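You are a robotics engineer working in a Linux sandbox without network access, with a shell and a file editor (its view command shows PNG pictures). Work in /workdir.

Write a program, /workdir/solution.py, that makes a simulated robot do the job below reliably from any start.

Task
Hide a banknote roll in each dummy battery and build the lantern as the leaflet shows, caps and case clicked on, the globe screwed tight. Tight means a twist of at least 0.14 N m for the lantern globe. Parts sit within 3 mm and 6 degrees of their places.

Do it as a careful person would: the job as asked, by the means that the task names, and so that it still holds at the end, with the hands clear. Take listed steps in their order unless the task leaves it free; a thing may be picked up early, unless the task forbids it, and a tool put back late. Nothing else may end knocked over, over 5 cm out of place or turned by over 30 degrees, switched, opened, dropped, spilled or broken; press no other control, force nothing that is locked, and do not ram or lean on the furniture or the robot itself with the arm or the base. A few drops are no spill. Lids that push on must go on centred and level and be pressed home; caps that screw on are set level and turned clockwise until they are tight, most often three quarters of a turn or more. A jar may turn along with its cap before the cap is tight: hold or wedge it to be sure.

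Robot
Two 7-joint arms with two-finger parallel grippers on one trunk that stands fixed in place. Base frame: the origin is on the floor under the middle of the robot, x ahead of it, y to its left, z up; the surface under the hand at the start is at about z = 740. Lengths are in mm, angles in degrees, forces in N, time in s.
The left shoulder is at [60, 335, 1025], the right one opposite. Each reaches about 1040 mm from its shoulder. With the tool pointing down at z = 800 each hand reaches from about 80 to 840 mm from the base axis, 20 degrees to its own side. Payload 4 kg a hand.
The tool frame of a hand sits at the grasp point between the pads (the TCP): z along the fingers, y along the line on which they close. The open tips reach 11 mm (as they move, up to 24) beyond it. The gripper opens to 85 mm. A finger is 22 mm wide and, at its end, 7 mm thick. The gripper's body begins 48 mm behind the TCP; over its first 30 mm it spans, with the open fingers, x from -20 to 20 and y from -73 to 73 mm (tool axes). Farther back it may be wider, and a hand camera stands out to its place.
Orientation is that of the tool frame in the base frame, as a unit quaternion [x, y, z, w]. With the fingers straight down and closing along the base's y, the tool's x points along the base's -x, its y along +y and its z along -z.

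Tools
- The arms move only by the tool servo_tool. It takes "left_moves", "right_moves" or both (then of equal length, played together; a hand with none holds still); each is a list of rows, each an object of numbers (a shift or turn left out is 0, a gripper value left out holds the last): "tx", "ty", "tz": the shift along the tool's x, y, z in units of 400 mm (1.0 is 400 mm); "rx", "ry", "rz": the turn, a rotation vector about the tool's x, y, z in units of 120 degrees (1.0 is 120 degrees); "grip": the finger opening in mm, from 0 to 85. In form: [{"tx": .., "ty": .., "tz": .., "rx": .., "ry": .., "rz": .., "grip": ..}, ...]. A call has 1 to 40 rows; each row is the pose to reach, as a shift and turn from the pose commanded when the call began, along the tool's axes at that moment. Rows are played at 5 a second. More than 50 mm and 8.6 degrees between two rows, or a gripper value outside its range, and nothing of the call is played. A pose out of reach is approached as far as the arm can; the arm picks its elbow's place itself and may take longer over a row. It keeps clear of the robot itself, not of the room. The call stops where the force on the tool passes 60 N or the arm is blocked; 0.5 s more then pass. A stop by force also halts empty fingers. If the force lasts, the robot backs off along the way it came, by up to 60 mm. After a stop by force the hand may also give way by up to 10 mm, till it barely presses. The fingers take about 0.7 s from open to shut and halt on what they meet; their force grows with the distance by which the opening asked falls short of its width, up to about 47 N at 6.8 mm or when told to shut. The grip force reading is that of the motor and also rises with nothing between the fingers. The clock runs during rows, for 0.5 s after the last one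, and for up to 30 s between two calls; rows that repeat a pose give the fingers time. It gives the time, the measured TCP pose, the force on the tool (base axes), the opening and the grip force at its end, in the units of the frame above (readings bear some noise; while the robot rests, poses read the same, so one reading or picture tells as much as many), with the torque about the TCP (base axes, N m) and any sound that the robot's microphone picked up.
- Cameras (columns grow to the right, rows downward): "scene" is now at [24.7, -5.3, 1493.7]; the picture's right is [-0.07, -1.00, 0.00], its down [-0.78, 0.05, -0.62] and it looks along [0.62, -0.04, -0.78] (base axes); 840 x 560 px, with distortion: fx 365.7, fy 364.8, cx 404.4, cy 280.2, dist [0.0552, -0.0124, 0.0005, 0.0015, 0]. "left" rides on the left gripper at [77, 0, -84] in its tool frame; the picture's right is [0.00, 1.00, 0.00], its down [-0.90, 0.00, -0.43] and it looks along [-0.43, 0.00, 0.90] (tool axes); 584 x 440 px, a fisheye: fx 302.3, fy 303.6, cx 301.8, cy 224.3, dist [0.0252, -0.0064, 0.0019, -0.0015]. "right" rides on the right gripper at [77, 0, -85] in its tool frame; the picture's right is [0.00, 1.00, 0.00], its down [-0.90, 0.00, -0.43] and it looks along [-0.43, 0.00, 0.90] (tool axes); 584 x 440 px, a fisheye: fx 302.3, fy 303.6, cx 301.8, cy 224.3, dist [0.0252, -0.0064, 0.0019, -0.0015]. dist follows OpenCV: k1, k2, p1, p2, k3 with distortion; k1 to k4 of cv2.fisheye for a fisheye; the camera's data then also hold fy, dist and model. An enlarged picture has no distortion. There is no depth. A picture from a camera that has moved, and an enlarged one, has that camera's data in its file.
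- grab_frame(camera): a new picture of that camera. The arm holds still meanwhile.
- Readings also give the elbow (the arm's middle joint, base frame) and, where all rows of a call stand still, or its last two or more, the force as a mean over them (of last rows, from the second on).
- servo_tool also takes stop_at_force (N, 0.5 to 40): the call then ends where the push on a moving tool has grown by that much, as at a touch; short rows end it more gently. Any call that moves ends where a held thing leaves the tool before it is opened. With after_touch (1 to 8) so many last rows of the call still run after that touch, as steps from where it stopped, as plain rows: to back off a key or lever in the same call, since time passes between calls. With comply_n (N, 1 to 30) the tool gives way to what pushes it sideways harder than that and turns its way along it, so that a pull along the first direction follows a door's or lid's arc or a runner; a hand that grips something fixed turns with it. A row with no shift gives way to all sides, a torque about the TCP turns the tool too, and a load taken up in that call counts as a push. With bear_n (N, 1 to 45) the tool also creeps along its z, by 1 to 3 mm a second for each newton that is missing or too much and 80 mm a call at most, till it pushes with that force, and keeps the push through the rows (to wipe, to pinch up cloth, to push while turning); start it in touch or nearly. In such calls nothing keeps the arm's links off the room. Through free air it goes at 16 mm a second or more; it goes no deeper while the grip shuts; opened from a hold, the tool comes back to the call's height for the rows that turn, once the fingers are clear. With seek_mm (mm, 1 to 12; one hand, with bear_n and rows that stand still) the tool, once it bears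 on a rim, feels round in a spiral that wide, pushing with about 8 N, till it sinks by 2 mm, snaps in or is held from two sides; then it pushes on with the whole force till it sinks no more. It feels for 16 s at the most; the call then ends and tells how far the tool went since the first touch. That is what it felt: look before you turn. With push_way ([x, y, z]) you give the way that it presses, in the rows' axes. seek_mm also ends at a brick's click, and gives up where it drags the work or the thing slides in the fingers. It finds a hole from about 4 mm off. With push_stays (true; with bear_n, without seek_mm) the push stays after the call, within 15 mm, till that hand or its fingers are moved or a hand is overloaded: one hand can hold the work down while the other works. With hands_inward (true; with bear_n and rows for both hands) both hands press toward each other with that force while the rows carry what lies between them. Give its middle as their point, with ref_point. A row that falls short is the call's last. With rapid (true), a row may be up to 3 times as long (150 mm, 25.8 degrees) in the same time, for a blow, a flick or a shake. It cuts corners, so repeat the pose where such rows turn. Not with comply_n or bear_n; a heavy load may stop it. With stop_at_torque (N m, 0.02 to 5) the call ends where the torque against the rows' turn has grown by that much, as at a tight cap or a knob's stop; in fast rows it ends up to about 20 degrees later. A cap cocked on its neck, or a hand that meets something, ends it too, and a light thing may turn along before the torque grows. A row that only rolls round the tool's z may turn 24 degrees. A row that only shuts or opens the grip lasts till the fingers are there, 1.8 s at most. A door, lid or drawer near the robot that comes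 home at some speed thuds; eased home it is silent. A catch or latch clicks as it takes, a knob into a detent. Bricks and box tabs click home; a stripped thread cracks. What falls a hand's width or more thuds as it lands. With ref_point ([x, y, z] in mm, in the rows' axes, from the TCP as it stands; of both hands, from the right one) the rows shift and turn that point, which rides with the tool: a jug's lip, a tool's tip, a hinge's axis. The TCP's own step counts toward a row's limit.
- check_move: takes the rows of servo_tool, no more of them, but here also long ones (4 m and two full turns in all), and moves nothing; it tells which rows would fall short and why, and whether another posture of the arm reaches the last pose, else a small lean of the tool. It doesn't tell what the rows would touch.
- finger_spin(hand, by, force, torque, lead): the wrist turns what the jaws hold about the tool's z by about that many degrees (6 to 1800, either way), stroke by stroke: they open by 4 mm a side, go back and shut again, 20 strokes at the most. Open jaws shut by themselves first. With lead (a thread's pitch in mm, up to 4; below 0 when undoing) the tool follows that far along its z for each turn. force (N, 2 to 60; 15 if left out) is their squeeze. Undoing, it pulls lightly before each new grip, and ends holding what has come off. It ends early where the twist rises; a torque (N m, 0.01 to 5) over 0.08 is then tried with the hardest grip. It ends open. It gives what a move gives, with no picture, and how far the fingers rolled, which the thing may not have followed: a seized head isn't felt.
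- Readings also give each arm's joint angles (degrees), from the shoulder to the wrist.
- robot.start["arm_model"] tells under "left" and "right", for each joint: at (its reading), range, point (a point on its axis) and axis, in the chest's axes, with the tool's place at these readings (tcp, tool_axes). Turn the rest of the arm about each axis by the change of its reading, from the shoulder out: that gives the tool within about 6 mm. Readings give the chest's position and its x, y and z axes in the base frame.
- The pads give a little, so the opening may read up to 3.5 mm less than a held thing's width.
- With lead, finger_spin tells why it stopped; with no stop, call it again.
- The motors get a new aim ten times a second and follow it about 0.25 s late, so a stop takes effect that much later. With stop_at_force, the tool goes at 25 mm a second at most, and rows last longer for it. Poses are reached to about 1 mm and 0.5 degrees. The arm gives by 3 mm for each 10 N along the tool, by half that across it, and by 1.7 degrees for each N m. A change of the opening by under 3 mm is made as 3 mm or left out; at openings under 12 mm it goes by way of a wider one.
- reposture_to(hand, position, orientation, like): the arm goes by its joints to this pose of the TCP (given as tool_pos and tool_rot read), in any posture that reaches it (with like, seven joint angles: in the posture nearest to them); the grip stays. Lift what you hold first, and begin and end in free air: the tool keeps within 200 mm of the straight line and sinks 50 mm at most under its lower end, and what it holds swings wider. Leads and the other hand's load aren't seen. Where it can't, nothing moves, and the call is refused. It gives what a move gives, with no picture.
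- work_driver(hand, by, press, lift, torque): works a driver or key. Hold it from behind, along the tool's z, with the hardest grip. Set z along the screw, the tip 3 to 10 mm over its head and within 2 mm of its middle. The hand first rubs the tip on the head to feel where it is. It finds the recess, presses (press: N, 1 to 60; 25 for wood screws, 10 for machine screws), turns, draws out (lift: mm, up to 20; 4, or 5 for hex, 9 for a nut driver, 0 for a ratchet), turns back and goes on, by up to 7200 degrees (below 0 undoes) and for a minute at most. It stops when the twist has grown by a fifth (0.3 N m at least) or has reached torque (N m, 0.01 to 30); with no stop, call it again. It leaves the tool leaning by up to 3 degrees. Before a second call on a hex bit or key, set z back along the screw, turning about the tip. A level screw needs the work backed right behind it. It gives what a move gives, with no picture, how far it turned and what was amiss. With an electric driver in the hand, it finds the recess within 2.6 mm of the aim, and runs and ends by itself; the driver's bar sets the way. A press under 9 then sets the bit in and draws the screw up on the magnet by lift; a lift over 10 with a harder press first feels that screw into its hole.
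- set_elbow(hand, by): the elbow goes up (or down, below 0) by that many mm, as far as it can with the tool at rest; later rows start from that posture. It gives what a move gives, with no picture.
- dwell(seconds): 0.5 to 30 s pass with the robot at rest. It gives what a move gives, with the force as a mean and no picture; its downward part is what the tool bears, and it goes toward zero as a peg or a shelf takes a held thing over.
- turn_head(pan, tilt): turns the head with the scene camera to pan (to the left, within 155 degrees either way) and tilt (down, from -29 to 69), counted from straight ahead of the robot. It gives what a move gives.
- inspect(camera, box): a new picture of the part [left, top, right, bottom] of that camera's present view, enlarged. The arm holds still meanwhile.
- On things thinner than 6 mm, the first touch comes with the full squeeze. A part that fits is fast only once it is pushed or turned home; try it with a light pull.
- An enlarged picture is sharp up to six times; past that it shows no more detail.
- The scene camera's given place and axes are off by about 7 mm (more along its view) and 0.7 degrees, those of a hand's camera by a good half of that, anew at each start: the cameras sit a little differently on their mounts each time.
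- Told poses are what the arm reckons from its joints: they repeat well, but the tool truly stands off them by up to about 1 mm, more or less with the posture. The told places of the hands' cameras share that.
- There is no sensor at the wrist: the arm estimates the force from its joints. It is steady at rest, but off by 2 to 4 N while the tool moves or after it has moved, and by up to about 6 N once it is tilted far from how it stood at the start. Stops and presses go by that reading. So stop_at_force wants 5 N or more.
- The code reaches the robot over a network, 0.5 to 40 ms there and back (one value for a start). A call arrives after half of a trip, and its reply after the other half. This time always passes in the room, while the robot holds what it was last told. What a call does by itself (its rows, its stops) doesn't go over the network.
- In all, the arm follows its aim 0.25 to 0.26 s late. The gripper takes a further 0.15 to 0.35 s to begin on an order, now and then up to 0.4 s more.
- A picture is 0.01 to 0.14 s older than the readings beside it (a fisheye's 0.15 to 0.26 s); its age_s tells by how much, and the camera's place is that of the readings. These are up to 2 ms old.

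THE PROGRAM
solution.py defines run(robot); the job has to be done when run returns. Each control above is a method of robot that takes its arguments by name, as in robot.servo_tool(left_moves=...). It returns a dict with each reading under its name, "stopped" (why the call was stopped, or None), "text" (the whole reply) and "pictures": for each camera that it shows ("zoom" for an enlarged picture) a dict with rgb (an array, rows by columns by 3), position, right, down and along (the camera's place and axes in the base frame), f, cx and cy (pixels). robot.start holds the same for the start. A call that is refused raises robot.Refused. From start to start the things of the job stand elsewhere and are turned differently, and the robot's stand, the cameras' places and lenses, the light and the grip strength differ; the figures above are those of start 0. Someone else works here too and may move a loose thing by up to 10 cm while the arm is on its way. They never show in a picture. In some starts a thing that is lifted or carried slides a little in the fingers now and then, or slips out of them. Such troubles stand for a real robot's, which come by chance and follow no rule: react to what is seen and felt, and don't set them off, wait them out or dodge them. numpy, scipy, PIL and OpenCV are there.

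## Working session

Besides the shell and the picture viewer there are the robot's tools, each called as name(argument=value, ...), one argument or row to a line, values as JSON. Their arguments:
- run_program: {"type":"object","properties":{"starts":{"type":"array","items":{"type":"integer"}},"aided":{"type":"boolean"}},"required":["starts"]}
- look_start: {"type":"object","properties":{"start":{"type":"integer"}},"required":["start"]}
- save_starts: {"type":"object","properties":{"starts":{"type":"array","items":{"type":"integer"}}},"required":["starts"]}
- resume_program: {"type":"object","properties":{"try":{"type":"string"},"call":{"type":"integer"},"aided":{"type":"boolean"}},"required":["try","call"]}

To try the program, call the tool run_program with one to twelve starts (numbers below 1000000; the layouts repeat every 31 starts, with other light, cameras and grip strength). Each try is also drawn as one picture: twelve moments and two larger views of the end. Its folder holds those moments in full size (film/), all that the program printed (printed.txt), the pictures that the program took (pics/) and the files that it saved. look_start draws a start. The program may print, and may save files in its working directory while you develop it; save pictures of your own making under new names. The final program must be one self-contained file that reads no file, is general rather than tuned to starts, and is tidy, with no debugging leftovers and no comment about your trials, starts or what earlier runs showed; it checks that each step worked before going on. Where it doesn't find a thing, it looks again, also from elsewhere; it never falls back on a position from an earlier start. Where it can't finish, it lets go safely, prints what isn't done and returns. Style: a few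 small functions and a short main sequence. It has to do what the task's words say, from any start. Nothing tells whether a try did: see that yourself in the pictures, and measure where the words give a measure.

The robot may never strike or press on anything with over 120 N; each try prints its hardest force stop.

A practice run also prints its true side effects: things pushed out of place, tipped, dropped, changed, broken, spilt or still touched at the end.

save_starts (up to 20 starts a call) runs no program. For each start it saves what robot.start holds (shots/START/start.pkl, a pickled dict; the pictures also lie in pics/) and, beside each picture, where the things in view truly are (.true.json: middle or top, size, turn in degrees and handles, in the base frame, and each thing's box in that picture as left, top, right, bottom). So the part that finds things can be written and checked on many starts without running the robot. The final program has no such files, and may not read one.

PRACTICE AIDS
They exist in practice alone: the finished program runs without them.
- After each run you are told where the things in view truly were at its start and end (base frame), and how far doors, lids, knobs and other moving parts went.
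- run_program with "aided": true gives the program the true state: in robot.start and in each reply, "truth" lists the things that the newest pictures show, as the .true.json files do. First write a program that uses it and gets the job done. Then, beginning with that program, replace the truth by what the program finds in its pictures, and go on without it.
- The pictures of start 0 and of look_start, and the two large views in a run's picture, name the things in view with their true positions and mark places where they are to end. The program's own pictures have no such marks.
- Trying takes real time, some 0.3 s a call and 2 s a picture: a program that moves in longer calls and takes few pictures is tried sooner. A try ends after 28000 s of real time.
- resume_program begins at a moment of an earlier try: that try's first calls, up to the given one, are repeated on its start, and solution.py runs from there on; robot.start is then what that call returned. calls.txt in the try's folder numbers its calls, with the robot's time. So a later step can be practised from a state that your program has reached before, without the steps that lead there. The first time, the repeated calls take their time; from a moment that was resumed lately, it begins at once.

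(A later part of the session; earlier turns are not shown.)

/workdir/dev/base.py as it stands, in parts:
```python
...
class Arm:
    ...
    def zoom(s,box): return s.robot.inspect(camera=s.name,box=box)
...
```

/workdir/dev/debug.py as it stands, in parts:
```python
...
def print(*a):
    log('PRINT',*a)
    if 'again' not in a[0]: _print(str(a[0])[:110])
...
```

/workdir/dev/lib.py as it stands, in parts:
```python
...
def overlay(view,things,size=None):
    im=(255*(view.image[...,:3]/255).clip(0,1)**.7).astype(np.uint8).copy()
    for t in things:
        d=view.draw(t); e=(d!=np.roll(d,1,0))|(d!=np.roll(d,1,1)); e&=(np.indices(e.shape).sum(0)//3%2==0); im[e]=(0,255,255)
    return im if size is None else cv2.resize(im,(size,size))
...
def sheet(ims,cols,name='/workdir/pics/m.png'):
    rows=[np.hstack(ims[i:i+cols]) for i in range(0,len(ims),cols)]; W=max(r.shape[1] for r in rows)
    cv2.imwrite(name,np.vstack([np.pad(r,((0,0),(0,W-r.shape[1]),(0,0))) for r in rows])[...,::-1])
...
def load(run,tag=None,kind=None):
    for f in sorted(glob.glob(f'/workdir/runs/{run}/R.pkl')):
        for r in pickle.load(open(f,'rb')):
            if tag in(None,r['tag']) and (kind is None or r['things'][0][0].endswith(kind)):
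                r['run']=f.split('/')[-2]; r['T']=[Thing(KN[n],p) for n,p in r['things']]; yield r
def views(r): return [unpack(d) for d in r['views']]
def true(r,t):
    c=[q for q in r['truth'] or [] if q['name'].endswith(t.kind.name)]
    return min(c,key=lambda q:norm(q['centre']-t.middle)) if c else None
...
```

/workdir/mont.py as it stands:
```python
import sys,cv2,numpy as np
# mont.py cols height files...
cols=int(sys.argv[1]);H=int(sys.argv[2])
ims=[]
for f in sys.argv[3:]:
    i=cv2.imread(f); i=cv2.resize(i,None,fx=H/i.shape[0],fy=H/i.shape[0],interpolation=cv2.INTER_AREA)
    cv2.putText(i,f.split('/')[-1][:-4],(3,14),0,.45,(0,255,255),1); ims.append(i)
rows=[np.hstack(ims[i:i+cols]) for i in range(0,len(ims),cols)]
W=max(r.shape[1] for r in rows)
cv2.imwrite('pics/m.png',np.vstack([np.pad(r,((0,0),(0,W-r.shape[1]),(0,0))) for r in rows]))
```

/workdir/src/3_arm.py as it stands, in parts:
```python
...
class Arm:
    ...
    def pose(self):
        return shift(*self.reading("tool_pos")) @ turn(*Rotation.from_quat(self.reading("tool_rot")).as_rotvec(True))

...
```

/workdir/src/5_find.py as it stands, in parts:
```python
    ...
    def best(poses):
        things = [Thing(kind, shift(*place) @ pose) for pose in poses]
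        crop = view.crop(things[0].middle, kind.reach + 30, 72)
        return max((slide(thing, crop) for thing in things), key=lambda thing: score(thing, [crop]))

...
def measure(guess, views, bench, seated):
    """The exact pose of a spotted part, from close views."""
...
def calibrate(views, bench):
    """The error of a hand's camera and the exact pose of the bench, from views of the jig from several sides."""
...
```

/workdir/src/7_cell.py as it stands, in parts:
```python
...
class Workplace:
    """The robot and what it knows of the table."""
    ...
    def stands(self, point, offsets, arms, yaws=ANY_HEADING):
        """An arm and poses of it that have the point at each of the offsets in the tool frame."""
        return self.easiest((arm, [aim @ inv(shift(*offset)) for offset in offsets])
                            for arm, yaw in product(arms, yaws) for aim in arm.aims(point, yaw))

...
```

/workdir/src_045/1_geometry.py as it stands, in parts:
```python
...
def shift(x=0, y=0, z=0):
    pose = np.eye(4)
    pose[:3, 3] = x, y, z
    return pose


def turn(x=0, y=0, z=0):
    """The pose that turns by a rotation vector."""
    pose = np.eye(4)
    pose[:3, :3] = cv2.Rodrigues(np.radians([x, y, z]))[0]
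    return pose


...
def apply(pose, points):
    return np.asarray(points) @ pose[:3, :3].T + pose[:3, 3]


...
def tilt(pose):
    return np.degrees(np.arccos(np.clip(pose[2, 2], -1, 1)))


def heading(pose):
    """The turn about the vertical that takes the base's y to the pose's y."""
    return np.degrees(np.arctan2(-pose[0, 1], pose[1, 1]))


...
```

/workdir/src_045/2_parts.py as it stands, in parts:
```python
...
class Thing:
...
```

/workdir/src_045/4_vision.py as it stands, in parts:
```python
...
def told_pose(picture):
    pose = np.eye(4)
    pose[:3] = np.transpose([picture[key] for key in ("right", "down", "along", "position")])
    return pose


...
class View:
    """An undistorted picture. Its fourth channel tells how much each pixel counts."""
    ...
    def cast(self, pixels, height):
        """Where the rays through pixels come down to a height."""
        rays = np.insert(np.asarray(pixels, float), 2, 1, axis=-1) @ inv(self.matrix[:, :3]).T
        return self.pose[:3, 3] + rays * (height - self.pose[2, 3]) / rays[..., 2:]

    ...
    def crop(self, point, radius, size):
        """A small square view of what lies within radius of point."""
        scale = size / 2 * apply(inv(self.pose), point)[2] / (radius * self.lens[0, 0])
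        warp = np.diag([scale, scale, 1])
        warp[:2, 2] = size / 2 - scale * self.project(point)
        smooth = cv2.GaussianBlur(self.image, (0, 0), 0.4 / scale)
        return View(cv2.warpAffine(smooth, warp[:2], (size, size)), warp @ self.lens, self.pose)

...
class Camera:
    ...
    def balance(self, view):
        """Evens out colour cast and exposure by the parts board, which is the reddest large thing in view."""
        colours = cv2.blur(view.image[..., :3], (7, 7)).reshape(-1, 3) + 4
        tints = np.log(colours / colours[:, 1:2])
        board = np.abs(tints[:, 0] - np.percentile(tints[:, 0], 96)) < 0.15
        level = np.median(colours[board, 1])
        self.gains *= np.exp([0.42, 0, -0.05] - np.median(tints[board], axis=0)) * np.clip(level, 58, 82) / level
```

resume_program(
  try="046_start20",
  call=561,
  aided=true,
)

```text
start 20: the program crashed; ended at 772 s after 0 calls; force stops 0; side effects: lantern globe is still touched; picture: runs/052_start20/film.png
truly, at the start (base frame, mm): dummy battery middle [656.0, 213.0, 777.0], turned 83.0 degrees; pink banknote roll middle [569.0, 141.0, 780.0], turned 87.0 degrees; dummy battery middle [709.0, 114.0, 777.0], turned -89.0 degrees; pink banknote roll middle [686.0, 60.0, 780.0], turned 174.0 degrees; battery cap middle [492.0, 200.0, 759.0], turned -172.0 degrees; battery cap middle [485.0, 314.0, 759.0], turned 20.0 degrees; lantern case middle [563.0, -165.0, 771.0], turned -156.0 degrees; lantern globe middle [478.0, 20.0, 776.0], turned -176.0 degrees; lantern foot middle [608.0, 50.0, 765.0], turned -90.0 degrees; red parts board middle [598.0, 50.0, 748.0], turned -90.0 degrees; lantern leaflet middle [847.0, 97.0, 873.0], turned -90.0 degrees
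truly, at the end (base frame, mm): lantern case middle [609.0, 50.0, 818.0], turned -91.0 degrees; lantern globe middle [424.0, 13.0, 787.0], turned -48.0 degrees; red parts board middle [598.0, 50.0, 748.0], turned -90.0 degrees; lantern foot middle [609.0, 50.0, 765.0], turned -90.0 degrees; lantern leaflet middle [847.0, 97.0, 873.0], turned -90.0 degrees
time: 771.8
left_tool_pos: [429.5, 300.0, 1120.0]
left_tool_rot: [0.954, -0.3, 0.0, 0.0]
left_ft_force: [-0.3, 0.6, -0.5]
left_ft_torque: [-0.06, -0.21, -0.03]
left_grip_width: 85.1
left_grip_force: 0.0
left_joint angles: [-37.7, 13.6, -54.4, 83.3, 11.0, 88.7, 18.7]
left_elbow: [129.0, 394.1, 1434.9]
right_tool_pos: [430.3, 5.6, 779.4]
right_tool_rot: [0.338, 0.803, 0.185, -0.456]
right_ft_force: [-1.5, -1.7, -1.8]
right_ft_torque: [0.45, 0.3, -0.26]
right_grip_width: 54.1
right_grip_force: 35.8
right_joint angles: [-15.3, 100.4, -88.7, 74.1, 40.7, 75.8, 85.5]
right_elbow: [456.9, -450.9, 955.1]
right joints allow a turn about the tool's z of: [320.0, -100.0]
chest position: [0.0, -0.1, 1024.7]
chest axes: [[1.0, 0.0, 0.0], [0.0, 1.0, 0.0], [0.0, 0.0, 1.0]]
head pan, tilt: [0.0, 55.0]
experiment only
```

```bash
cd /workdir && sed -n '556,570p' runs/046_start20/calls.txt | tr '\n' ';'; grep -l 'cannot get' runs/*/log.txt | tr '\n' ' '; grep -h -i -E 'short|reach' runs/04*/log.txt | sed 's/  */ /g' | cut -c1-220 | head -12
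```

```text
556 761.3 s servo_tool;557 762.0 s servo_tool;558 763.3 s servo_tool;559 763.4 s check_move;560 771.1 s servo_tool;561 772.0 s servo_tool;562 772.2 s check_move;563 775.5 s servo_tool;564 776.6 s servo_tool;565 777.8 s servo_tool;566 778.9 s servo_tool;567 778.9 s check_move;568 785.4 s servo_tool;569 786.1 s servo_tool;570 786.2 s inspect;runs/028_start9/log.txt runs/030_start19/log.txt runs/042_start69/log.txt runs/042_start96/log.txt  15 #13 set_elbow [129.9, 393.0, 1435.1] left hand out of reach, approached as far as the arm can: row 1
 65 #56 set_elbow [197.0, 322.0, 1423.0] left hand out of reach, approached as far as the arm can: row 1
 64 #54 set_elbow [193.9, 367.0, 1421.8] left hand out of reach, approached as far as the arm can: row 1
 64 #55 set_elbow [183.0, 331.1, 1427.1] left hand out of reach, approached as far as the arm can: row 1
 64 #55 set_elbow [184.1, 333.0, 1427.1] left hand out of reach, approached as far as the arm can: row 1
 15 #13 set_elbow [129.1, 392.2, 1435.0] left hand out of reach, approached as far as the arm can: row 1
 21 #15 set_elbow [120.0, 354.1, 1441.1] left hand out of reach, approached as far as the arm can: row 1
 61 #54 set_elbow [154.9, 377.8, 1432.0] left hand out of reach, approached as far as the arm can: row 1
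1029 #706 check_move right hand would fall short: row 9, 10, 11, 12, 13, 14, 15, 16, 17, 18, 19, 20 (row 9: joint 7 at its end (1 is at the shoulder); 
1029 #707 check_move right hand would fall short: row 17, 18, 19, 20, 21, 22, 23, 24, 25, 26 (row 17: joint 7 at its end (1 is at the shoulder); short 
1029 #708 check_move right hand would fall short: row 10, 11, 12, 13, 14, 15, 16, 17, 18, 19, 20, 21, 22, 23, 24, 25 (row 10: joint 7 at its end (1 is 
1029 #709 check_move right hand would fall short: row 15, 16, 17, 18, 19, 20, 21, 22, 23, 24, 25 (row 15: joint 6, 7 at its end (1 is at the shoulder);
```

```bash
cd /workdir && cat > solution.py <<'E'
def run(robot):
    for r in robot.start, robot.dwell(seconds=1):
        print([r['right_'+k] for k in ('tool_pos','tool_rot','ft_force','joint angles')], r['stopped'])
    raise SystemExit('experiment only')
E
```

```text
(no output)
```

resume_program(
  try="046_start20",
  call=560,
  aided=true,
)

```text
start 20: the program crashed; ended at 773 s after 1 calls; force stops 0; side effects: lantern globe is still touched; picture: runs/053_start20/film.png
truly, at the start (base frame, mm): dummy battery middle [656.0, 213.0, 777.0], turned 83.0 degrees; pink banknote roll middle [569.0, 141.0, 780.0], turned 87.0 degrees; dummy battery middle [709.0, 114.0, 777.0], turned -89.0 degrees; pink banknote roll middle [686.0, 60.0, 780.0], turned 174.0 degrees; battery cap middle [492.0, 200.0, 759.0], turned -172.0 degrees; battery cap middle [485.0, 314.0, 759.0], turned 20.0 degrees; lantern case middle [563.0, -165.0, 771.0], turned -156.0 degrees; lantern globe middle [478.0, 20.0, 776.0], turned -176.0 degrees; lantern foot middle [608.0, 50.0, 765.0], turned -90.0 degrees; red parts board middle [598.0, 50.0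, 748.0], turned -90.0 degrees; lantern leaflet middle [847.0, 97.0, 873.0], turned -90.0 degrees
truly, at the end (base frame, mm): lantern case middle [609.0, 50.0, 818.0], turned -91.0 degrees; lantern globe middle [426.0, 11.0, 798.0], turned -48.0 degrees; red parts board middle [598.0, 50.0, 748.0], turned -90.0 degrees; lantern foot middle [609.0, 50.0, 765.0], turned -90.0 degrees; lantern leaflet middle [847.0, 97.0, 873.0], turned -90.0 degrees
[[432.6, 3.0, 789.7], [0.332, 0.799, 0.193, -0.462], [-0.9, -3.2, -1.3], [-15.8, 100.5, -89.7, 73.9, 40.0, 76.7, 86.0]] None
[[432.7, 3.0, 789.9], [0.332, 0.799, 0.193, -0.462], [-0.8, -3.2, -1.2], [-15.8, 100.4, -89.7, 73.9, 40.0, 76.7, 86.0]] None
experiment only
```

```bash
cd /workdir && cat src/*.py > solution.py; cat > dev/near.py <<'E'
__name__='__x__'
exec(open('/workdir/dev/rp.py').read())
p=Workplace(Fake); p.bench=shift(608,0,756); p.leaflet=p.bench@shift(170,0,TABLE)
for a in p.arms: a.wall=WALL
for x in (185,220,260,300,340,400,500,600,700,800,900):
    o=[]
    for y in range(-550,601,100):
        try: a,P=p.stands(np.array([x,y,768.]),((45, -75, 125), (-25, 0, 115), (45, 75, 125)),p.arms); o.append(a.name[0])
        except Impasse: o.append('-')
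    print(x,' '.join(o))
E
python3 dev/near.py
```

```text
185 r r r r r l r l l - - -
220 r r r r r l r l l - - -
260 r r r r r l r l l - - -
300 r r r r r r l l l - - -
340 r r r r r r l l l - - -
400 r r r r r r l l l l - -
500 r r r r r r l l l l - -
600 r r r r r r l l l l - -
700 r r r r r r l l l l l -
800 r r r r r r l l l l l -
900 r r r r r r l l l l l -
```

run_program(
  starts=[26,27,28,29,30],
)

```text
start 26: the program ran to its end; ended at 911 s after 578 calls; force stops 0; side effects: none; picture: runs/054_start26/film.png
truly, at the start (base frame, mm): dummy battery middle [751.0, 204.0, 777.0], turned 8.0 degrees; pink banknote roll middle [619.0, 316.0, 780.0], turned -9.0 degrees; dummy battery middle [714.0, 268.0, 777.0], turned -112.0 degrees; pink banknote roll middle [610.0, 273.0, 780.0], turned -127.0 degrees; battery cap middle [526.0, 345.0, 759.0], turned 139.0 degrees; battery cap middle [714.0, 391.0, 756.0], turned 100.0 degrees; lantern case middle [712.0, -29.0, 771.0], turned -93.0 degrees; lantern globe middle [527.0, -78.0, 776.0], turned 72.0 degrees; lantern foot middle [658.0, 100.0, 765.0], turned -90.0 degrees; red parts board middle [648.0, 100.0, 748.0], turned -90.0 degrees
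truly, at the end (base frame, mm): pink banknote roll middle [657.0, 80.0, 795.0], turned -17.0 degrees; dummy battery middle [658.0, 80.0, 789.0], turned -106.0 degrees; pink banknote roll middle [658.0, 120.0, 795.0], turned -132.0 degrees; battery cap middle [659.0, 120.0, 823.0], turned 151.0 degrees; battery cap middle [658.0, 80.0, 823.0], turned 84.0 degrees; lantern case middle [658.0, 100.0, 818.0], turned 89.0 degrees; lantern globe middle [658.0, 100.0, 884.0], turned 89.0 degrees
Trying again: a part has slipped out of the fingers.
The lantern is built.

start 27: the program ran to its end; ended at 1050 s after 628 calls; force stops 0; side effects: none; picture: runs/054_start27/film.png
truly, at the start (base frame, mm): dummy battery middle [617.0, -152.0, 777.0], turned -31.0 degrees; pink banknote roll middle [765.0, 107.0, 780.0], turned -157.0 degrees; dummy battery middle [717.0, 165.0, 777.0], turned 31.0 degrees; pink banknote roll middle [666.0, 167.0, 780.0], turned -6.0 degrees; battery cap middle [530.0, -65.0, 759.0], turned -114.0 degrees; battery cap middle [527.0, 200.0, 759.0], turned 136.0 degrees; lantern case middle [722.0, -205.0, 771.0], turned -40.0 degrees; lantern globe middle [532.0, -168.0, 776.0], turned 104.0 degrees; lantern foot middle [658.0, -50.0, 765.0], turned -90.0 degrees; red parts board middle [648.0, -50.0, 748.0], turned -90.0 degrees
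truly, at the end (base frame, mm): dummy battery middle [658.0, -70.0, 789.0], turned -41.0 degrees; pink banknote roll middle [658.0, -31.0, 795.0], turned -156.0 degrees; dummy battery middle [658.0, -31.0, 789.0], turned -42.0 degrees; pink banknote roll middle [658.0, -70.0, 795.0], turned -13.0 degrees; battery cap middle [658.0, -70.0, 823.0], turned -126.0 degrees; battery cap middle [658.0, -31.0, 823.0], turned 150.0 degrees; lantern case middle [658.0, -50.0, 818.0], turned -90.0 degrees; lantern globe middle [658.0, -50.0, 884.0], turned -90.0 degrees
Trying again: a part has slipped out of the fingers.
Trying again: a part has slipped out of the fingers.
The lantern is built.

start 28: the program ran to its end; ended at 981 s after 627 calls; force stops 0; side effects: none; picture: runs/054_start28/film.png
truly, at the start (base frame, mm): dummy battery middle [609.0, 159.0, 777.0], turned 65.0 degrees; pink banknote roll middle [723.0, -60.0, 780.0], turned -105.0 degrees; dummy battery middle [723.0, 112.0, 777.0], turned 104.0 degrees; pink banknote roll middle [665.0, 96.0, 780.0], turned -144.0 degrees; battery cap middle [526.0, 228.0, 756.0], turned -15.0 degrees; battery cap middle [528.0, 159.0, 759.0], turned -29.0 degrees; lantern case middle [683.0, -191.0, 771.0], turned -95.0 degrees; lantern globe middle [714.0, -286.0, 776.0], turned -176.0 degrees; lantern foot middle [658.0, -50.0, 765.0], turned -90.0 degrees; red parts board middle [648.0, -50.0, 748.0], turned -90.0 degrees
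truly, at the end (base frame, mm): dummy battery middle [658.0, -69.0, 789.0], turned 58.0 degrees; pink banknote roll middle [658.0, -68.0, 795.0], turned -111.0 degrees; dummy battery middle [658.0, -30.0, 789.0], turned 92.0 degrees; pink banknote roll middle [658.0, -30.0, 795.0], turned -155.0 degrees; battery cap middle [658.0, -69.0, 823.0], turned 111.0 degrees; battery cap middle [658.0, -30.0, 823.0], turned -19.0 degrees; lantern case middle [658.0, -50.0, 818.0], turned -90.0 degrees; lantern globe middle [658.0, -50.0, 884.0], turned 90.0 degrees
The lantern is built.

start 29: the program ran to its end; ended at 858 s after 549 calls; force stops 0; side effects: none; picture: runs/054_start29/film.png
truly, at the start (base frame, mm): dummy battery middle [678.0, 39.0, 777.0], turned -37.0 degrees; pink banknote roll middle [636.0, -198.0, 780.0], turned 127.0 degrees; dummy battery middle [632.0, 123.0, 777.0], turned -127.0 degrees; pink banknote roll middle [572.0, 75.0, 780.0], turned -90.0 degrees; battery cap middle [456.0, -74.0, 755.0], turned 154.0 degrees; battery cap middle [485.0, 73.0, 759.0], turned -62.0 degrees; lantern case middle [624.0, -256.0, 771.0], turned -112.0 degrees; lantern globe middle [494.0, -318.0, 776.0], turned 141.0 degrees; lantern foot middle [608.0, -100.0, 765.0], turned -90.0 degrees; red parts board middle [598.0, -100.0, 748.0], turned -90.0 degrees; lantern leaflet middle [864.0, -187.0, 873.0], turned -89.0 degrees
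truly, at the end (base frame, mm): dummy battery middle [607.0, -81.0, 789.0], turned -38.0 degrees; pink banknote roll middle [607.0, -119.0, 795.0], turned 128.0 degrees; dummy battery middle [608.0, -119.0, 789.0], turned -108.0 degrees; pink banknote roll middle [607.0, -80.0, 795.0], turned -89.0 degrees; battery cap middle [607.0, -80.0, 823.0], turned 106.0 degrees; battery cap middle [608.0, -119.0, 823.0], turned -72.0 degrees; lantern case middle [608.0, -100.0, 818.0], turned -90.0 degrees; lantern globe middle [608.0, -100.0, 884.0], turned -88.0 degrees
The lantern is built.

start 30: the program ran to its end; ended at 1178 s after 722 calls; force stops 0; side effects: none; picture: runs/054_start30/film.png
truly, at the start (base frame, mm): dummy battery middle [672.0, -222.0, 777.0], turned -133.0 degrees; pink banknote roll middle [722.0, -42.0, 780.0], turned 76.0 degrees; dummy battery middle [718.0, 200.0, 777.0], turned -90.0 degrees; pink banknote roll middle [619.0, 146.0, 780.0], turned 79.0 degrees; battery cap middle [560.0, -70.0, 759.0], turned 20.0 degrees; battery cap middle [643.0, 278.0, 759.0], turned 92.0 degrees; lantern case middle [722.0, -113.0, 771.0], turned -112.0 degrees; lantern globe middle [528.0, -203.0, 776.0], turned -96.0 degrees; lantern foot middle [658.0, 0.0, 765.0], turned -90.0 degrees; red parts board middle [648.0, 0.0, 748.0], turned -90.0 degrees
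truly, at the end (base frame, mm): dummy battery middle [658.0, -19.0, 789.0], turned -108.0 degrees; dummy battery middle [658.0, 20.0, 789.0], turned -100.0 degrees; pink banknote roll middle [657.0, 20.0, 795.0], turned 71.0 degrees; battery cap middle [658.0, -19.0, 823.0], turned 25.0 degrees; battery cap middle [658.0, 20.0, 823.0], turned -150.0 degrees; lantern case middle [658.0, 0.0, 818.0], turned 90.0 degrees; lantern globe middle [658.0, 0.0, 884.0], turned 91.0 degrees
Trying again: a part has slipped out of the fingers.
Trying again: a part has slipped out of the fingers.
The lantern is built.
```

```bash
cd /workdir; cp -r src src_054; cat > /tmp/b.py <<'E'
exec(open('/workdir/dev/lib.py').read())
ims=[]
for r in load('04[23]_start69','measure','cap'):
    t=r['T'][0]; q=true(r,t)
    if abs(tilt(t.pose)-q['tilt'])>15 or (q['tilt']==90 and r['run'].startswith('042')):
        V=views(r); m=measure(Thing(CAP,r['guess']),V,r['bench'],[])
        print(r['run'],q['centre'],q['tilt'],'run',round(tilt(t.pose)),'now',round(tilt(m.pose)))
        if abs(tilt(m.pose)-q['tilt'])>15 and len(ims)<6: ims+=[overlay(v.crop(m.middle,35,200),[m]) for v in V]
if ims: sheet(ims,6)
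E
python3 /tmp/b.py
```

```text
042_start69 [578.0, 111.0, 765.0] 90 run 90 now 90
042_start69 [561.0, -51.0, 765.0] 90 run 90 now 90
042_start69 [559.0, 70.0, 765.0] 90 run 90 now 90
042_start69 [558.0, 89.0, 765.0] 90 run 90 now 90
042_start69 [559.0, -50.0, 765.0] 90 run 90 now 90
042_start69 [565.0, -81.0, 765.0] 90 run 90 now 164
042_start69 [567.0, -86.0, 765.0] 90 run 90 now 142
042_start69 [555.0, 71.0, 765.0] 90 run 90 now 90
042_start69 [560.0, -52.0, 765.0] 90 run 90 now 90
042_start69 [587.0, -99.0, 765.0] 90 run 90 now 90
042_start69 [666.0, -243.0, 765.0] 90 run 90 now 90
043_start69 [659.0, -69.0, 824.0] 0 run 91 now 158
```

View /workdir/pics/m.png

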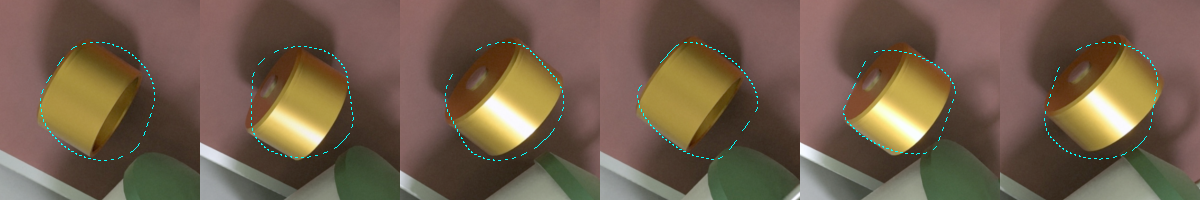

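run_program(
  starts=[83,53,51,222,233,114,313,411,505,602],
)

```text
start 83: the program ran to its end; ended at 922 s after 581 calls; force stops 0; side effects: none; picture: runs/055_start83/film.png
truly, at the start (base frame, mm): dummy battery middle [650.0, 209.0, 777.0], turned 137.0 degrees; pink banknote roll middle [621.0, 89.0, 780.0], turned -32.0 degrees; dummy battery middle [706.0, 39.0, 777.0], turned -21.0 degrees; pink banknote roll middle [684.0, 119.0, 780.0], turned -176.0 degrees; battery cap middle [488.0, 94.0, 759.0], turned -68.0 degrees; battery cap middle [719.0, 254.0, 759.0], turned 159.0 degrees; lantern case middle [670.0, -219.0, 771.0], turned -4.0 degrees; lantern globe middle [471.0, -12.0, 775.0], turned -140.0 degrees; lantern foot middle [608.0, 0.0, 765.0], turned -90.0 degrees; red parts board middle [598.0, 0.0, 748.0], turned -90.0 degrees
truly, at the end (base frame, mm): dummy battery middle [607.0, -19.0, 789.0], turned 125.0 degrees; pink banknote roll middle [608.0, 20.0, 795.0], turned -34.0 degrees; dummy battery middle [608.0, 20.0, 789.0], turned -24.0 degrees; pink banknote roll middle [607.0, -19.0, 795.0], turned 178.0 degrees; battery cap middle [608.0, 20.0, 823.0], turned -56.0 degrees; battery cap middle [607.0, -19.0, 823.0], turned 149.0 degrees; lantern case middle [608.0, 0.0, 818.0], turned 89.0 degrees; lantern globe middle [608.0, 0.0, 884.0], turned -92.0 degrees
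The lantern is built.

start 53: the program ran to its end; ended at 905 s after 582 calls; force stops 0; side effects: none; picture: runs/055_start53/film.png
truly, at the start (base frame, mm): dummy battery middle [744.0, 179.0, 777.0], turned 93.0 degrees; pink banknote roll middle [643.0, -191.0, 780.0], turned -13.0 degrees; dummy battery middle [739.0, 62.0, 777.0], turned 76.0 degrees; pink banknote roll middle [691.0, 191.0, 780.0], turned -43.0 degrees; battery cap middle [510.0, 277.0, 755.0], turned 69.0 degrees; battery cap middle [526.0, 203.0, 759.0], turned -169.0 degrees; lantern case middle [632.0, -113.0, 771.0], turned 166.0 degrees; lantern globe middle [552.0, -241.0, 776.0], turned 69.0 degrees; lantern foot middle [658.0, 0.0, 765.0], turned -90.0 degrees; red parts board middle [648.0, 0.0, 748.0], turned -90.0 degrees
truly, at the end (base frame, mm): dummy battery middle [658.0, -20.0, 789.0], turned 24.0 degrees; pink banknote roll middle [658.0, -21.0, 795.0], turned -19.0 degrees; dummy battery middle [658.0, 19.0, 789.0], turned 96.0 degrees; pink banknote roll middle [658.0, 20.0, 795.0], turned -50.0 degrees; battery cap middle [658.0, -20.0, 823.0], turned 167.0 degrees; battery cap middle [658.0, 19.0, 823.0], turned 179.0 degrees; lantern case middle [658.0, 0.0, 818.0], turned -90.0 degrees; lantern globe middle [658.0, 0.0, 884.0], turned -90.0 degrees
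The lantern is built.

start 51: the program ran to its end; ended at 949 s after 617 calls; force stops 0; side effects: none; picture: runs/055_start51/film.png
truly, at the start (base frame, mm): dummy battery middle [656.0, 213.0, 777.0], turned 83.0 degrees; pink banknote roll middle [569.0, 141.0, 780.0], turned 87.0 degrees; dummy battery middle [709.0, 114.0, 777.0], turned -89.0 degrees; pink banknote roll middle [686.0, 60.0, 780.0], turned 174.0 degrees; battery cap middle [492.0, 200.0, 759.0], turned -172.0 degrees; battery cap middle [485.0, 314.0, 759.0], turned 20.0 degrees; lantern case middle [563.0, -165.0, 771.0], turned -156.0 degrees; lantern globe middle [478.0, 21.0, 776.0], turned -176.0 degrees; lantern foot middle [608.0, 50.0, 765.0], turned -90.0 degrees; red parts board middle [598.0, 50.0, 748.0], turned -90.0 degrees; lantern leaflet middle [847.0, 97.0, 873.0], turned -90.0 degrees
truly, at the end (base frame, mm): dummy battery middle [608.0, 31.0, 789.0], turned 69.0 degrees; pink banknote roll middle [609.0, 31.0, 795.0], turned 81.0 degrees; dummy battery middle [608.0, 70.0, 789.0], turned -95.0 degrees; battery cap middle [608.0, 70.0, 823.0], turned -175.0 degrees; battery cap middle [608.0, 31.0, 823.0], turned 16.0 degrees; lantern case middle [608.0, 51.0, 818.0], turned -90.0 degrees; lantern globe middle [608.0, 51.0, 884.0], turned -90.0 degrees
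Trying again: a part has slipped out of the fingers.
The lantern is built.

start 222: the program ran to its end; ended at 995 s after 624 calls; force stops 0; side effects: none; picture: runs/055_start222/film.png
truly, at the start (base frame, mm): dummy battery middle [696.0, -28.0, 777.0], turned -116.0 degrees; pink banknote roll middle [690.0, -151.0, 780.0], turned 133.0 degrees; dummy battery middle [685.0, 107.0, 777.0], turned -58.0 degrees; pink banknote roll middle [592.0, -195.0, 780.0], turned -126.0 degrees; battery cap middle [505.0, -197.0, 759.0], turned -180.0 degrees; battery cap middle [460.0, 56.0, 756.0], turned 104.0 degrees; lantern case middle [646.0, -292.0, 771.0], turned 6.0 degrees; lantern globe middle [455.0, -82.0, 772.0], turned 139.0 degrees; lantern foot middle [608.0, -100.0, 765.0], turned -90.0 degrees; red parts board middle [598.0, -100.0, 748.0], turned -90.0 degrees; lantern leaflet middle [875.0, -42.0, 873.0], turned -87.0 degrees
truly, at the end (base frame, mm): dummy battery middle [607.0, -80.0, 789.0], turned -123.0 degrees; pink banknote roll middle [607.0, -119.0, 795.0], turned 138.0 degrees; dummy battery middle [608.0, -120.0, 789.0], turned -79.0 degrees; pink banknote roll middle [607.0, -81.0, 795.0], turned -136.0 degrees; battery cap middle [608.0, -120.0, 823.0], turned 168.0 degrees; battery cap middle [607.0, -80.0, 823.0], turned 60.0 degrees; lantern case middle [608.0, -100.0, 818.0], turned 91.0 degrees; lantern globe middle [608.0, -100.0, 884.0], turned -89.0 degrees
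Trying again: the cap has moved.
Trying again: a part has slipped out of the fingers.
Trying again: the case does not go down.
The lantern is built.

start 233: the program ran to its end; ended at 866 s after 536 calls; force stops 0; side effects: none; picture: runs/055_start233/film.png
truly, at the start (base frame, mm): dummy battery middle [668.0, 125.0, 777.0], turned -90.0 degrees; pink banknote roll middle [681.0, 66.0, 780.0], turned 91.0 degrees; dummy battery middle [692.0, -25.0, 777.0], turned 49.0 degrees; pink banknote roll middle [622.0, 187.0, 780.0], turned 28.0 degrees; battery cap middle [480.0, 106.0, 759.0], turned -57.0 degrees; battery cap middle [486.0, -12.0, 759.0], turned 50.0 degrees; lantern case middle [631.0, -146.0, 771.0], turned -34.0 degrees; lantern globe middle [456.0, -163.0, 772.0], turned -130.0 degrees; lantern foot middle [608.0, 0.0, 765.0], turned -90.0 degrees; red parts board middle [598.0, 0.0, 748.0], turned -90.0 degrees; lantern leaflet middle [863.0, -8.0, 873.0], turned -94.0 degrees
truly, at the end (base frame, mm): dummy battery middle [608.0, 20.0, 789.0], turned -104.0 degrees; pink banknote roll middle [608.0, 20.0, 795.0], turned 81.0 degrees; dummy battery middle [609.0, -20.0, 789.0], turned 38.0 degrees; pink banknote roll middle [608.0, -20.0, 795.0], turned 26.0 degrees; battery cap middle [608.0, 20.0, 823.0], turned -72.0 degrees; battery cap middle [609.0, -20.0, 823.0], turned 40.0 degrees; lantern case middle [608.0, 0.0, 818.0], turned -88.0 degrees; lantern globe middle [608.0, 0.0, 884.0], turned 90.0 degrees
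The lantern is built.

start 114: the program ran to its end; ended at 1090 s after 702 calls; force stops 0; side effects: none; picture: runs/055_start114/film.png
truly, at the start (base frame, mm): dummy battery middle [650.0, 209.0, 777.0], turned 137.0 degrees; pink banknote roll middle [621.0, 89.0, 780.0], turned -32.0 degrees; dummy battery middle [706.0, 39.0, 777.0], turned -21.0 degrees; pink banknote roll middle [684.0, 119.0, 780.0], turned -176.0 degrees; battery cap middle [488.0, 94.0, 759.0], turned -68.0 degrees; battery cap middle [719.0, 254.0, 759.0], turned 159.0 degrees; lantern case middle [670.0, -219.0, 771.0], turned -4.0 degrees; lantern globe middle [471.0, -12.0, 775.0], turned -140.0 degrees; lantern foot middle [608.0, 0.0, 765.0], turned -90.0 degrees; red parts board middle [598.0, 0.0, 748.0], turned -90.0 degrees; lantern leaflet middle [865.0, 41.0, 873.0], turned -87.0 degrees
truly, at the end (base frame, mm): dummy battery middle [608.0, -20.0, 789.0], turned 126.0 degrees; pink banknote roll middle [607.0, 19.0, 795.0], turned -38.0 degrees; dummy battery middle [608.0, 19.0, 789.0], turned -13.0 degrees; pink banknote roll middle [607.0, -19.0, 795.0], turned -180.0 degrees; battery cap middle [608.0, 19.0, 823.0], turned -56.0 degrees; battery cap middle [608.0, -20.0, 823.0], turned 119.0 degrees; lantern case middle [608.0, 0.0, 818.0], turned 90.0 degrees; lantern globe middle [608.0, 0.0, 884.0], turned 91.0 degrees
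Trying again: the battery has moved.
The lantern is built.

start 313: the program ran to its end; ended at 870 s after 556 calls; force stops 0; side effects: none; picture: runs/055_start313/film.png
truly, at the start (base frame, mm): dummy battery middle [695.0, -13.0, 777.0], turned -54.0 degrees; pink banknote roll middle [689.0, -109.0, 780.0], turned -79.0 degrees; dummy battery middle [711.0, 80.0, 777.0], turned 80.0 degrees; pink banknote roll middle [558.0, 101.0, 780.0], turned -55.0 degrees; battery cap middle [672.0, 134.0, 759.0], turned 14.0 degrees; battery cap middle [702.0, 194.0, 755.0], turned -109.0 degrees; lantern case middle [625.0, -231.0, 771.0], turned -18.0 degrees; lantern globe middle [543.0, -349.0, 776.0], turned -58.0 degrees; lantern foot middle [608.0, -100.0, 765.0], turned -90.0 degrees; red parts board middle [598.0, -100.0, 748.0], turned -90.0 degrees; lantern leaflet middle [867.0, -87.0, 873.0], turned -86.0 degrees
truly, at the end (base frame, mm): dummy battery middle [608.0, -80.0, 789.0], turned -57.0 degrees; dummy battery middle [608.0, -119.0, 789.0], turned 67.0 degrees; pink banknote roll middle [607.0, -80.0, 795.0], turned -55.0 degrees; battery cap middle [608.0, -80.0, 823.0], turned 6.0 degrees; battery cap middle [608.0, -119.0, 823.0], turned 109.0 degrees; lantern case middle [608.0, -100.0, 818.0], turned -89.0 degrees; lantern globe middle [608.0, -100.0, 884.0], turned 89.0 degrees
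The lantern is built.

start 411: the program ran to its end; ended at 910 s after 564 calls; force stops 0; side effects: none; picture: runs/055_start411/film.png
truly, at the start (base frame, mm): dummy battery middle [667.0, -122.0, 777.0], turned 88.0 degrees; pink banknote roll middle [587.0, -87.0, 780.0], turned 43.0 degrees; dummy battery middle [578.0, 89.0, 777.0], turned -84.0 degrees; pink banknote roll middle [704.0, 14.0, 780.0], turned 160.0 degrees; battery cap middle [487.0, 240.0, 759.0], turned -128.0 degrees; battery cap middle [603.0, 258.0, 759.0], turned -76.0 degrees; lantern case middle [655.0, -194.0, 771.0], turned -170.0 degrees; lantern globe middle [496.0, -224.0, 776.0], turned 43.0 degrees; lantern foot middle [608.0, 0.0, 765.0], turned -90.0 degrees; red parts board middle [598.0, 0.0, 748.0], turned -90.0 degrees
truly, at the end (base frame, mm): dummy battery middle [608.0, -19.0, 789.0], turned 110.0 degrees; pink banknote roll middle [608.0, -19.0, 795.0], turned 40.0 degrees; dummy battery middle [608.0, 19.0, 789.0], turned -93.0 degrees; pink banknote roll middle [608.0, 19.0, 795.0], turned 159.0 degrees; battery cap middle [608.0, -19.0, 823.0], turned -136.0 degrees; battery cap middle [608.0, 19.0, 823.0], turned -85.0 degrees; lantern case middle [608.0, 0.0, 818.0], turned -90.0 degrees; lantern globe middle [608.0, 0.0, 884.0], turned 89.0 degrees
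Trying again: the globe has moved.
The lantern is built.

start 505: the program ran to its end; ended at 1234 s after 792 calls; force stops 0; side effects: none; picture: runs/055_start505/film.png
truly, at the start (base frame, mm): dummy battery middle [738.0, 83.0, 777.0], turned 9.0 degrees; pink banknote roll middle [633.0, 148.0, 780.0], turned -105.0 degrees; dummy battery middle [694.0, 221.0, 777.0], turned -80.0 degrees; pink banknote roll middle [750.0, 214.0, 780.0], turned 137.0 degrees; battery cap middle [571.0, 147.0, 759.0], turned 88.0 degrees; battery cap middle [566.0, 99.0, 759.0], turned -89.0 degrees; lantern case middle [631.0, -86.0, 771.0], turned 70.0 degrees; lantern globe middle [546.0, -178.0, 776.0], turned 102.0 degrees; lantern foot middle [658.0, 50.0, 765.0], turned -90.0 degrees; red parts board middle [648.0, 50.0, 748.0], turned -90.0 degrees
truly, at the end (base frame, mm): pink banknote roll middle [658.0, 70.0, 795.0], turned -110.0 degrees; dummy battery middle [657.0, 31.0, 789.0], turned -143.0 degrees; pink banknote roll middle [657.0, 31.0, 795.0], turned 134.0 degrees; battery cap middle [657.0, 31.0, 823.0], turned 75.0 degrees; battery cap middle [658.0, 70.0, 823.0], turned -71.0 degrees; lantern case middle [658.0, 50.0, 818.0], turned 89.0 degrees; lantern globe middle [658.0, 50.0, 884.0], turned -91.0 degrees
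Trying again: a part has slipped out of the fingers.
Trying again: a part has slipped out of the fingers.
Trying again: no hand can grip the globe.
Trying again: no hand can grip the globe.
The lantern is built.

start 602: the program ran to its end; ended at 906 s after 608 calls; force stops 0; side effects: none; picture: runs/055_start602/film.png
truly, at the start (base frame, mm): dummy battery middle [678.0, -141.0, 777.0], turned -139.0 degrees; pink banknote roll middle [715.0, 98.0, 780.0], turned -91.0 degrees; dummy battery middle [588.0, 165.0, 777.0], turned -146.0 degrees; pink banknote roll middle [718.0, 1.0, 780.0], turned -113.0 degrees; battery cap middle [477.0, 233.0, 759.0], turned -33.0 degrees; battery cap middle [593.0, 248.0, 759.0], turned -99.0 degrees; lantern case middle [587.0, -193.0, 771.0], turned -121.0 degrees; lantern globe middle [514.0, 62.0, 776.0], turned 11.0 degrees; lantern foot middle [608.0, 0.0, 765.0], turned -90.0 degrees; red parts board middle [598.0, 0.0, 748.0], turned -90.0 degrees
truly, at the end (base frame, mm): dummy battery middle [608.0, -20.0, 789.0], turned -128.0 degrees; pink banknote roll middle [608.0, -19.0, 795.0], turned -87.0 degrees; dummy battery middle [607.0, 20.0, 789.0], turned -149.0 degrees; battery cap middle [608.0, -20.0, 823.0], turned -23.0 degrees; battery cap middle [607.0, 20.0, 823.0], turned -111.0 degrees; lantern case middle [608.0, 0.0, 818.0], turned -90.0 degrees; lantern globe middle [608.0, 0.0, 884.0], turned -80.0 degrees
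The lantern is built.
```

```bash
cd /workdir; cat > dev/chk.py <<'E'
import cv2,json,numpy as np,glob,sys
B={26:(658,100),27:(658,-50),28:(658,-50),29:(608,-100),30:(658,0),21:(608,0),22:(658,0),20:(608,50),5:(608,-100),16:(608,0),3:(608,-100),8:(608,0),9:(658,50),13:(608,0),
   7:(658,-50),19:(608,50),18:(608,0),4:(608,0),10:(608,-100),2:(608,-100),23:(608,-50),24:(658,-50),25:(608,-100)}
ims=[]
for d in sorted(glob.glob(f'runs/{sys.argv[1]}_start*')):
    s=int(d.split('start')[1]); P=np.array([*B.get(s%31,(630,0)),800.]); best=(-1,None)
    for f in sorted(glob.glob(d+'/pics/*zoom.png')):
        j=json.load(open(f[:-3]+'json'))
        if j['position'][2]<1400: continue
        im=cv2.imread(f); q=P-j['position']; z=q@j['along']; u=j['cx']+j['f']*(q@j['right'])/z; v=j['cy']+j['f']*(q@j['down'])/z
        k=70/(j['f']*65/z); c=cv2.warpAffine(im,np.array([[k,0,70-k*u],[0,k,70-k*v]]),(140,140))
        m=np.log(c[25:80,30:110].astype(float)+4); w=m[...,2]-m[...,1]; n=((w>.1)&(m[...,0]-m[...,1]>-.15)&(m[...,2]>np.log(np.median(c[:10,:,2])*1.15))).sum()
        if n>best[0]: best=n,c
    c=best[1]; cv2.putText(c,str(s),(3,14),0,.5,(0,255,255)); ims.append(c)
ims+=[0*ims[0]]*(-len(ims)%8)
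cv2.imwrite('pics/m.png',np.vstack([np.hstack(ims[i:i+8]) for i in range(0,len(ims),8)]))
E
python3 dev/chk.py '05[45]'; tail -48 runs/055_start602/calls.txt | awk '{printf "%s:%s:%s ",$1,$2,substr($4,1,3)}'
```

```text
561:757.1:ser 562:757.9:ser 563:757.9:ins 564:757.9:che 565:760.7:ser 566:761.6:ser 567:762.3:ser 568:762.3:ins 569:762.4:che 570:765.3:ser 571:766.0:ser 572:766.7:ser 573:766.7:ins 574:769.8:ser 575:769.8:che 576:772.3:ser 577:773.5:ser 578:774.2:ser 579:774.2:ins 580:777.4:ser 581:778.1:ser 582:780.2:ser 583:780.2:che 584:783.4:ser 585:785.1:ser 586:785.8:ser 587:787.7:ser 588:789.3:ser 589:789.3:che 590:792.5:ser 591:793.2:ser 592:794.3:ser 593:799.4:ser 594:849.9:fin 595:886.2:fin 596:886.3:che 597:889.6:ser 598:890.5:ser 599:891.2:ser 600:892.5:ser 601:896.9:ser 602:897.6:ser 603:898.7:ser 604:898.7:che 605:902.1:ser 606:904.4:ser 607:905.5:ser 608:906.2:ser 
```

View /workdir/pics/m.png

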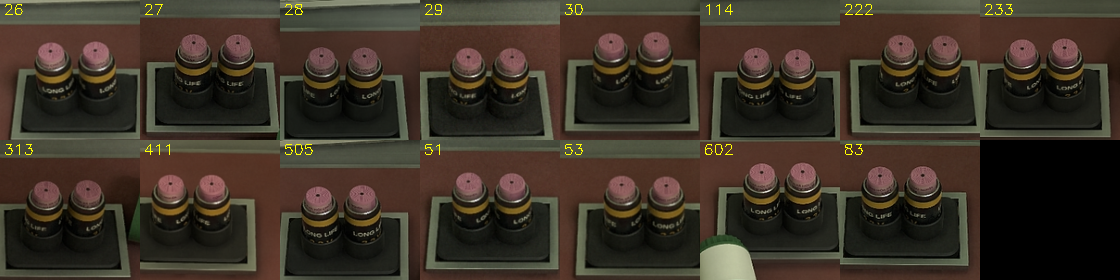

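```bash
cd /workdir && cp solution.py final_055.py && cat > solution.py <<'E'
def run(robot):
    print([robot.start[h+k] for h in ('left_','right_') for k in ('tool_pos','tool_rot')])
    raise SystemExit('experiment only')
E
python3 mont.py 4 260 $(ls runs/055_start602/pics/*zoom.png | tail -4)
```

```text
(no output)
```

resume_program(
  try="055_start602",
  call=588,
  aided=true,
)

```text
start 602: the program crashed; ended at 789 s after 0 calls; force stops 0; side effects: none; picture: runs/056_start602/film.png
truly, at the start (base frame, mm): dummy battery middle [678.0, -141.0, 777.0], turned -139.0 degrees; pink banknote roll middle [715.0, 98.0, 780.0], turned -91.0 degrees; dummy battery middle [588.0, 165.0, 777.0], turned -146.0 degrees; pink banknote roll middle [718.0, 1.0, 780.0], turned -113.0 degrees; battery cap middle [477.0, 233.0, 759.0], turned -33.0 degrees; battery cap middle [593.0, 248.0, 759.0], turned -99.0 degrees; lantern case middle [587.0, -193.0, 771.0], turned -121.0 degrees; lantern globe middle [514.0, 62.0, 776.0], turned 11.0 degrees; lantern foot middle [608.0, 0.0, 765.0], turned -90.0 degrees; red parts board middle [598.0, 0.0, 748.0], turned -90.0 degrees
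truly, at the end (base frame, mm): dummy battery middle [608.0, -20.0, 789.0], turned -128.0 degrees; pink banknote roll middle [608.0, -20.0, 795.0], turned -87.0 degrees; dummy battery middle [608.0, 20.0, 789.0], turned -150.0 degrees; battery cap middle [608.0, -20.0, 823.0], turned -23.0 degrees; battery cap middle [608.0, 20.0, 823.0], turned -112.0 degrees; lantern case middle [608.0, 0.0, 818.0], turned -90.0 degrees; lantern globe middle [608.0, 0.0, 891.0], turned 98.0 degrees; lantern foot middle [608.0, 0.0, 765.0], turned -89.0 degrees; red parts board middle [598.0, 0.0, 748.0], turned -90.0 degrees; lantern leaflet middle [864.0, -23.0, 873.0], turned -92.0 degrees
[[606.8, 0.3, 910.3], [0.992, -0.129, 0.005, -0.003], [430.4, -360.0, 1119.5], [0.954, 0.3, 0.0, -0.001]]
experiment only
```

```bash
cd /workdir && cp final_055.py solution.py
```

```text
(no output)
```

View /workdir/pics/m.png

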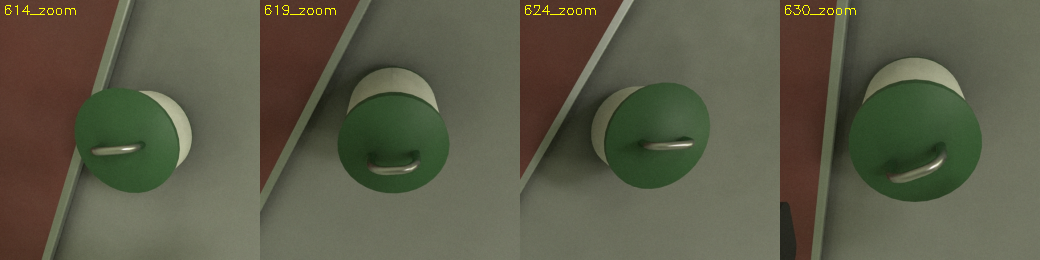

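```bash
cd /workdir; cat > dev/mkg.py <<'E'
exec(open('/workdir/dev/lib.py').read())
import json
D=[]
for r in load('0[34]*','measure','globe'):
    t=r['T'][0]; q=true(r,t)
    if q and q['tilt']<5 and tilt(t.pose)<20 and norm(q['centre']-t.middle)<5: D.append((r['run'],[(v.image,v.lens,v.pose) for v in (w.crop(t.middle,70,400) for w in views(r))],t.pose,q['yaw']+90))
def V(f,g,e):
    j=json.load(open(f[:-3]+'json')); im=cv2.imread(f)[...,::-1]
    return View(np.insert(im*g,3,1,axis=2).astype(np.float32),np.array([[j['f'],0,j['cx']],[0,j['f'],j['cy']],[0,0,1]]),told_pose(j)@e)
F=[f for f in sorted(glob.glob('runs/055_start602/pics/*zoom.png')) if json.load(open(f[:-3]+'json'))['position'][2]<1400]
c=Camera.__new__(Camera); c.gains=np.ones(3); c.balance(V(F[0],c.gains,np.eye(4)))
e,b=calibrate([V(f,c.gains,np.eye(4)) for f in F[1:7]],shift(608,0,756)); W=[V(f,c.gains,e) for f in F[-4:-1]]
g=Thing(GLOBE,shift(*W[1].cast(np.array(W[1].image.shape[1::-1])/2,783)-[0,0,43])); t=measure(g,W,b,[]); print(c.gains,t.middle,heading(t.pose),'tool',heading(V(F[-1],1,np.eye(4)).pose@turn(z=-90)))
pickle.dump((D,[(v.image,v.lens,v.pose) for v in W],t.pose),open('/tmp/G.pkl','wb')); print(len(D))
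sheet([overlay(v.crop(apply(t.pose,[0,0,80]),22,260),[Thing(LOOP,t.pose)]) for v in W],3)
E
python3 dev/mkg.py
```

```text
[0.99 1.   1.17] [424.94  18.17 783.5 ] 115.19566759859352 tool 101.3324058125473
74
```

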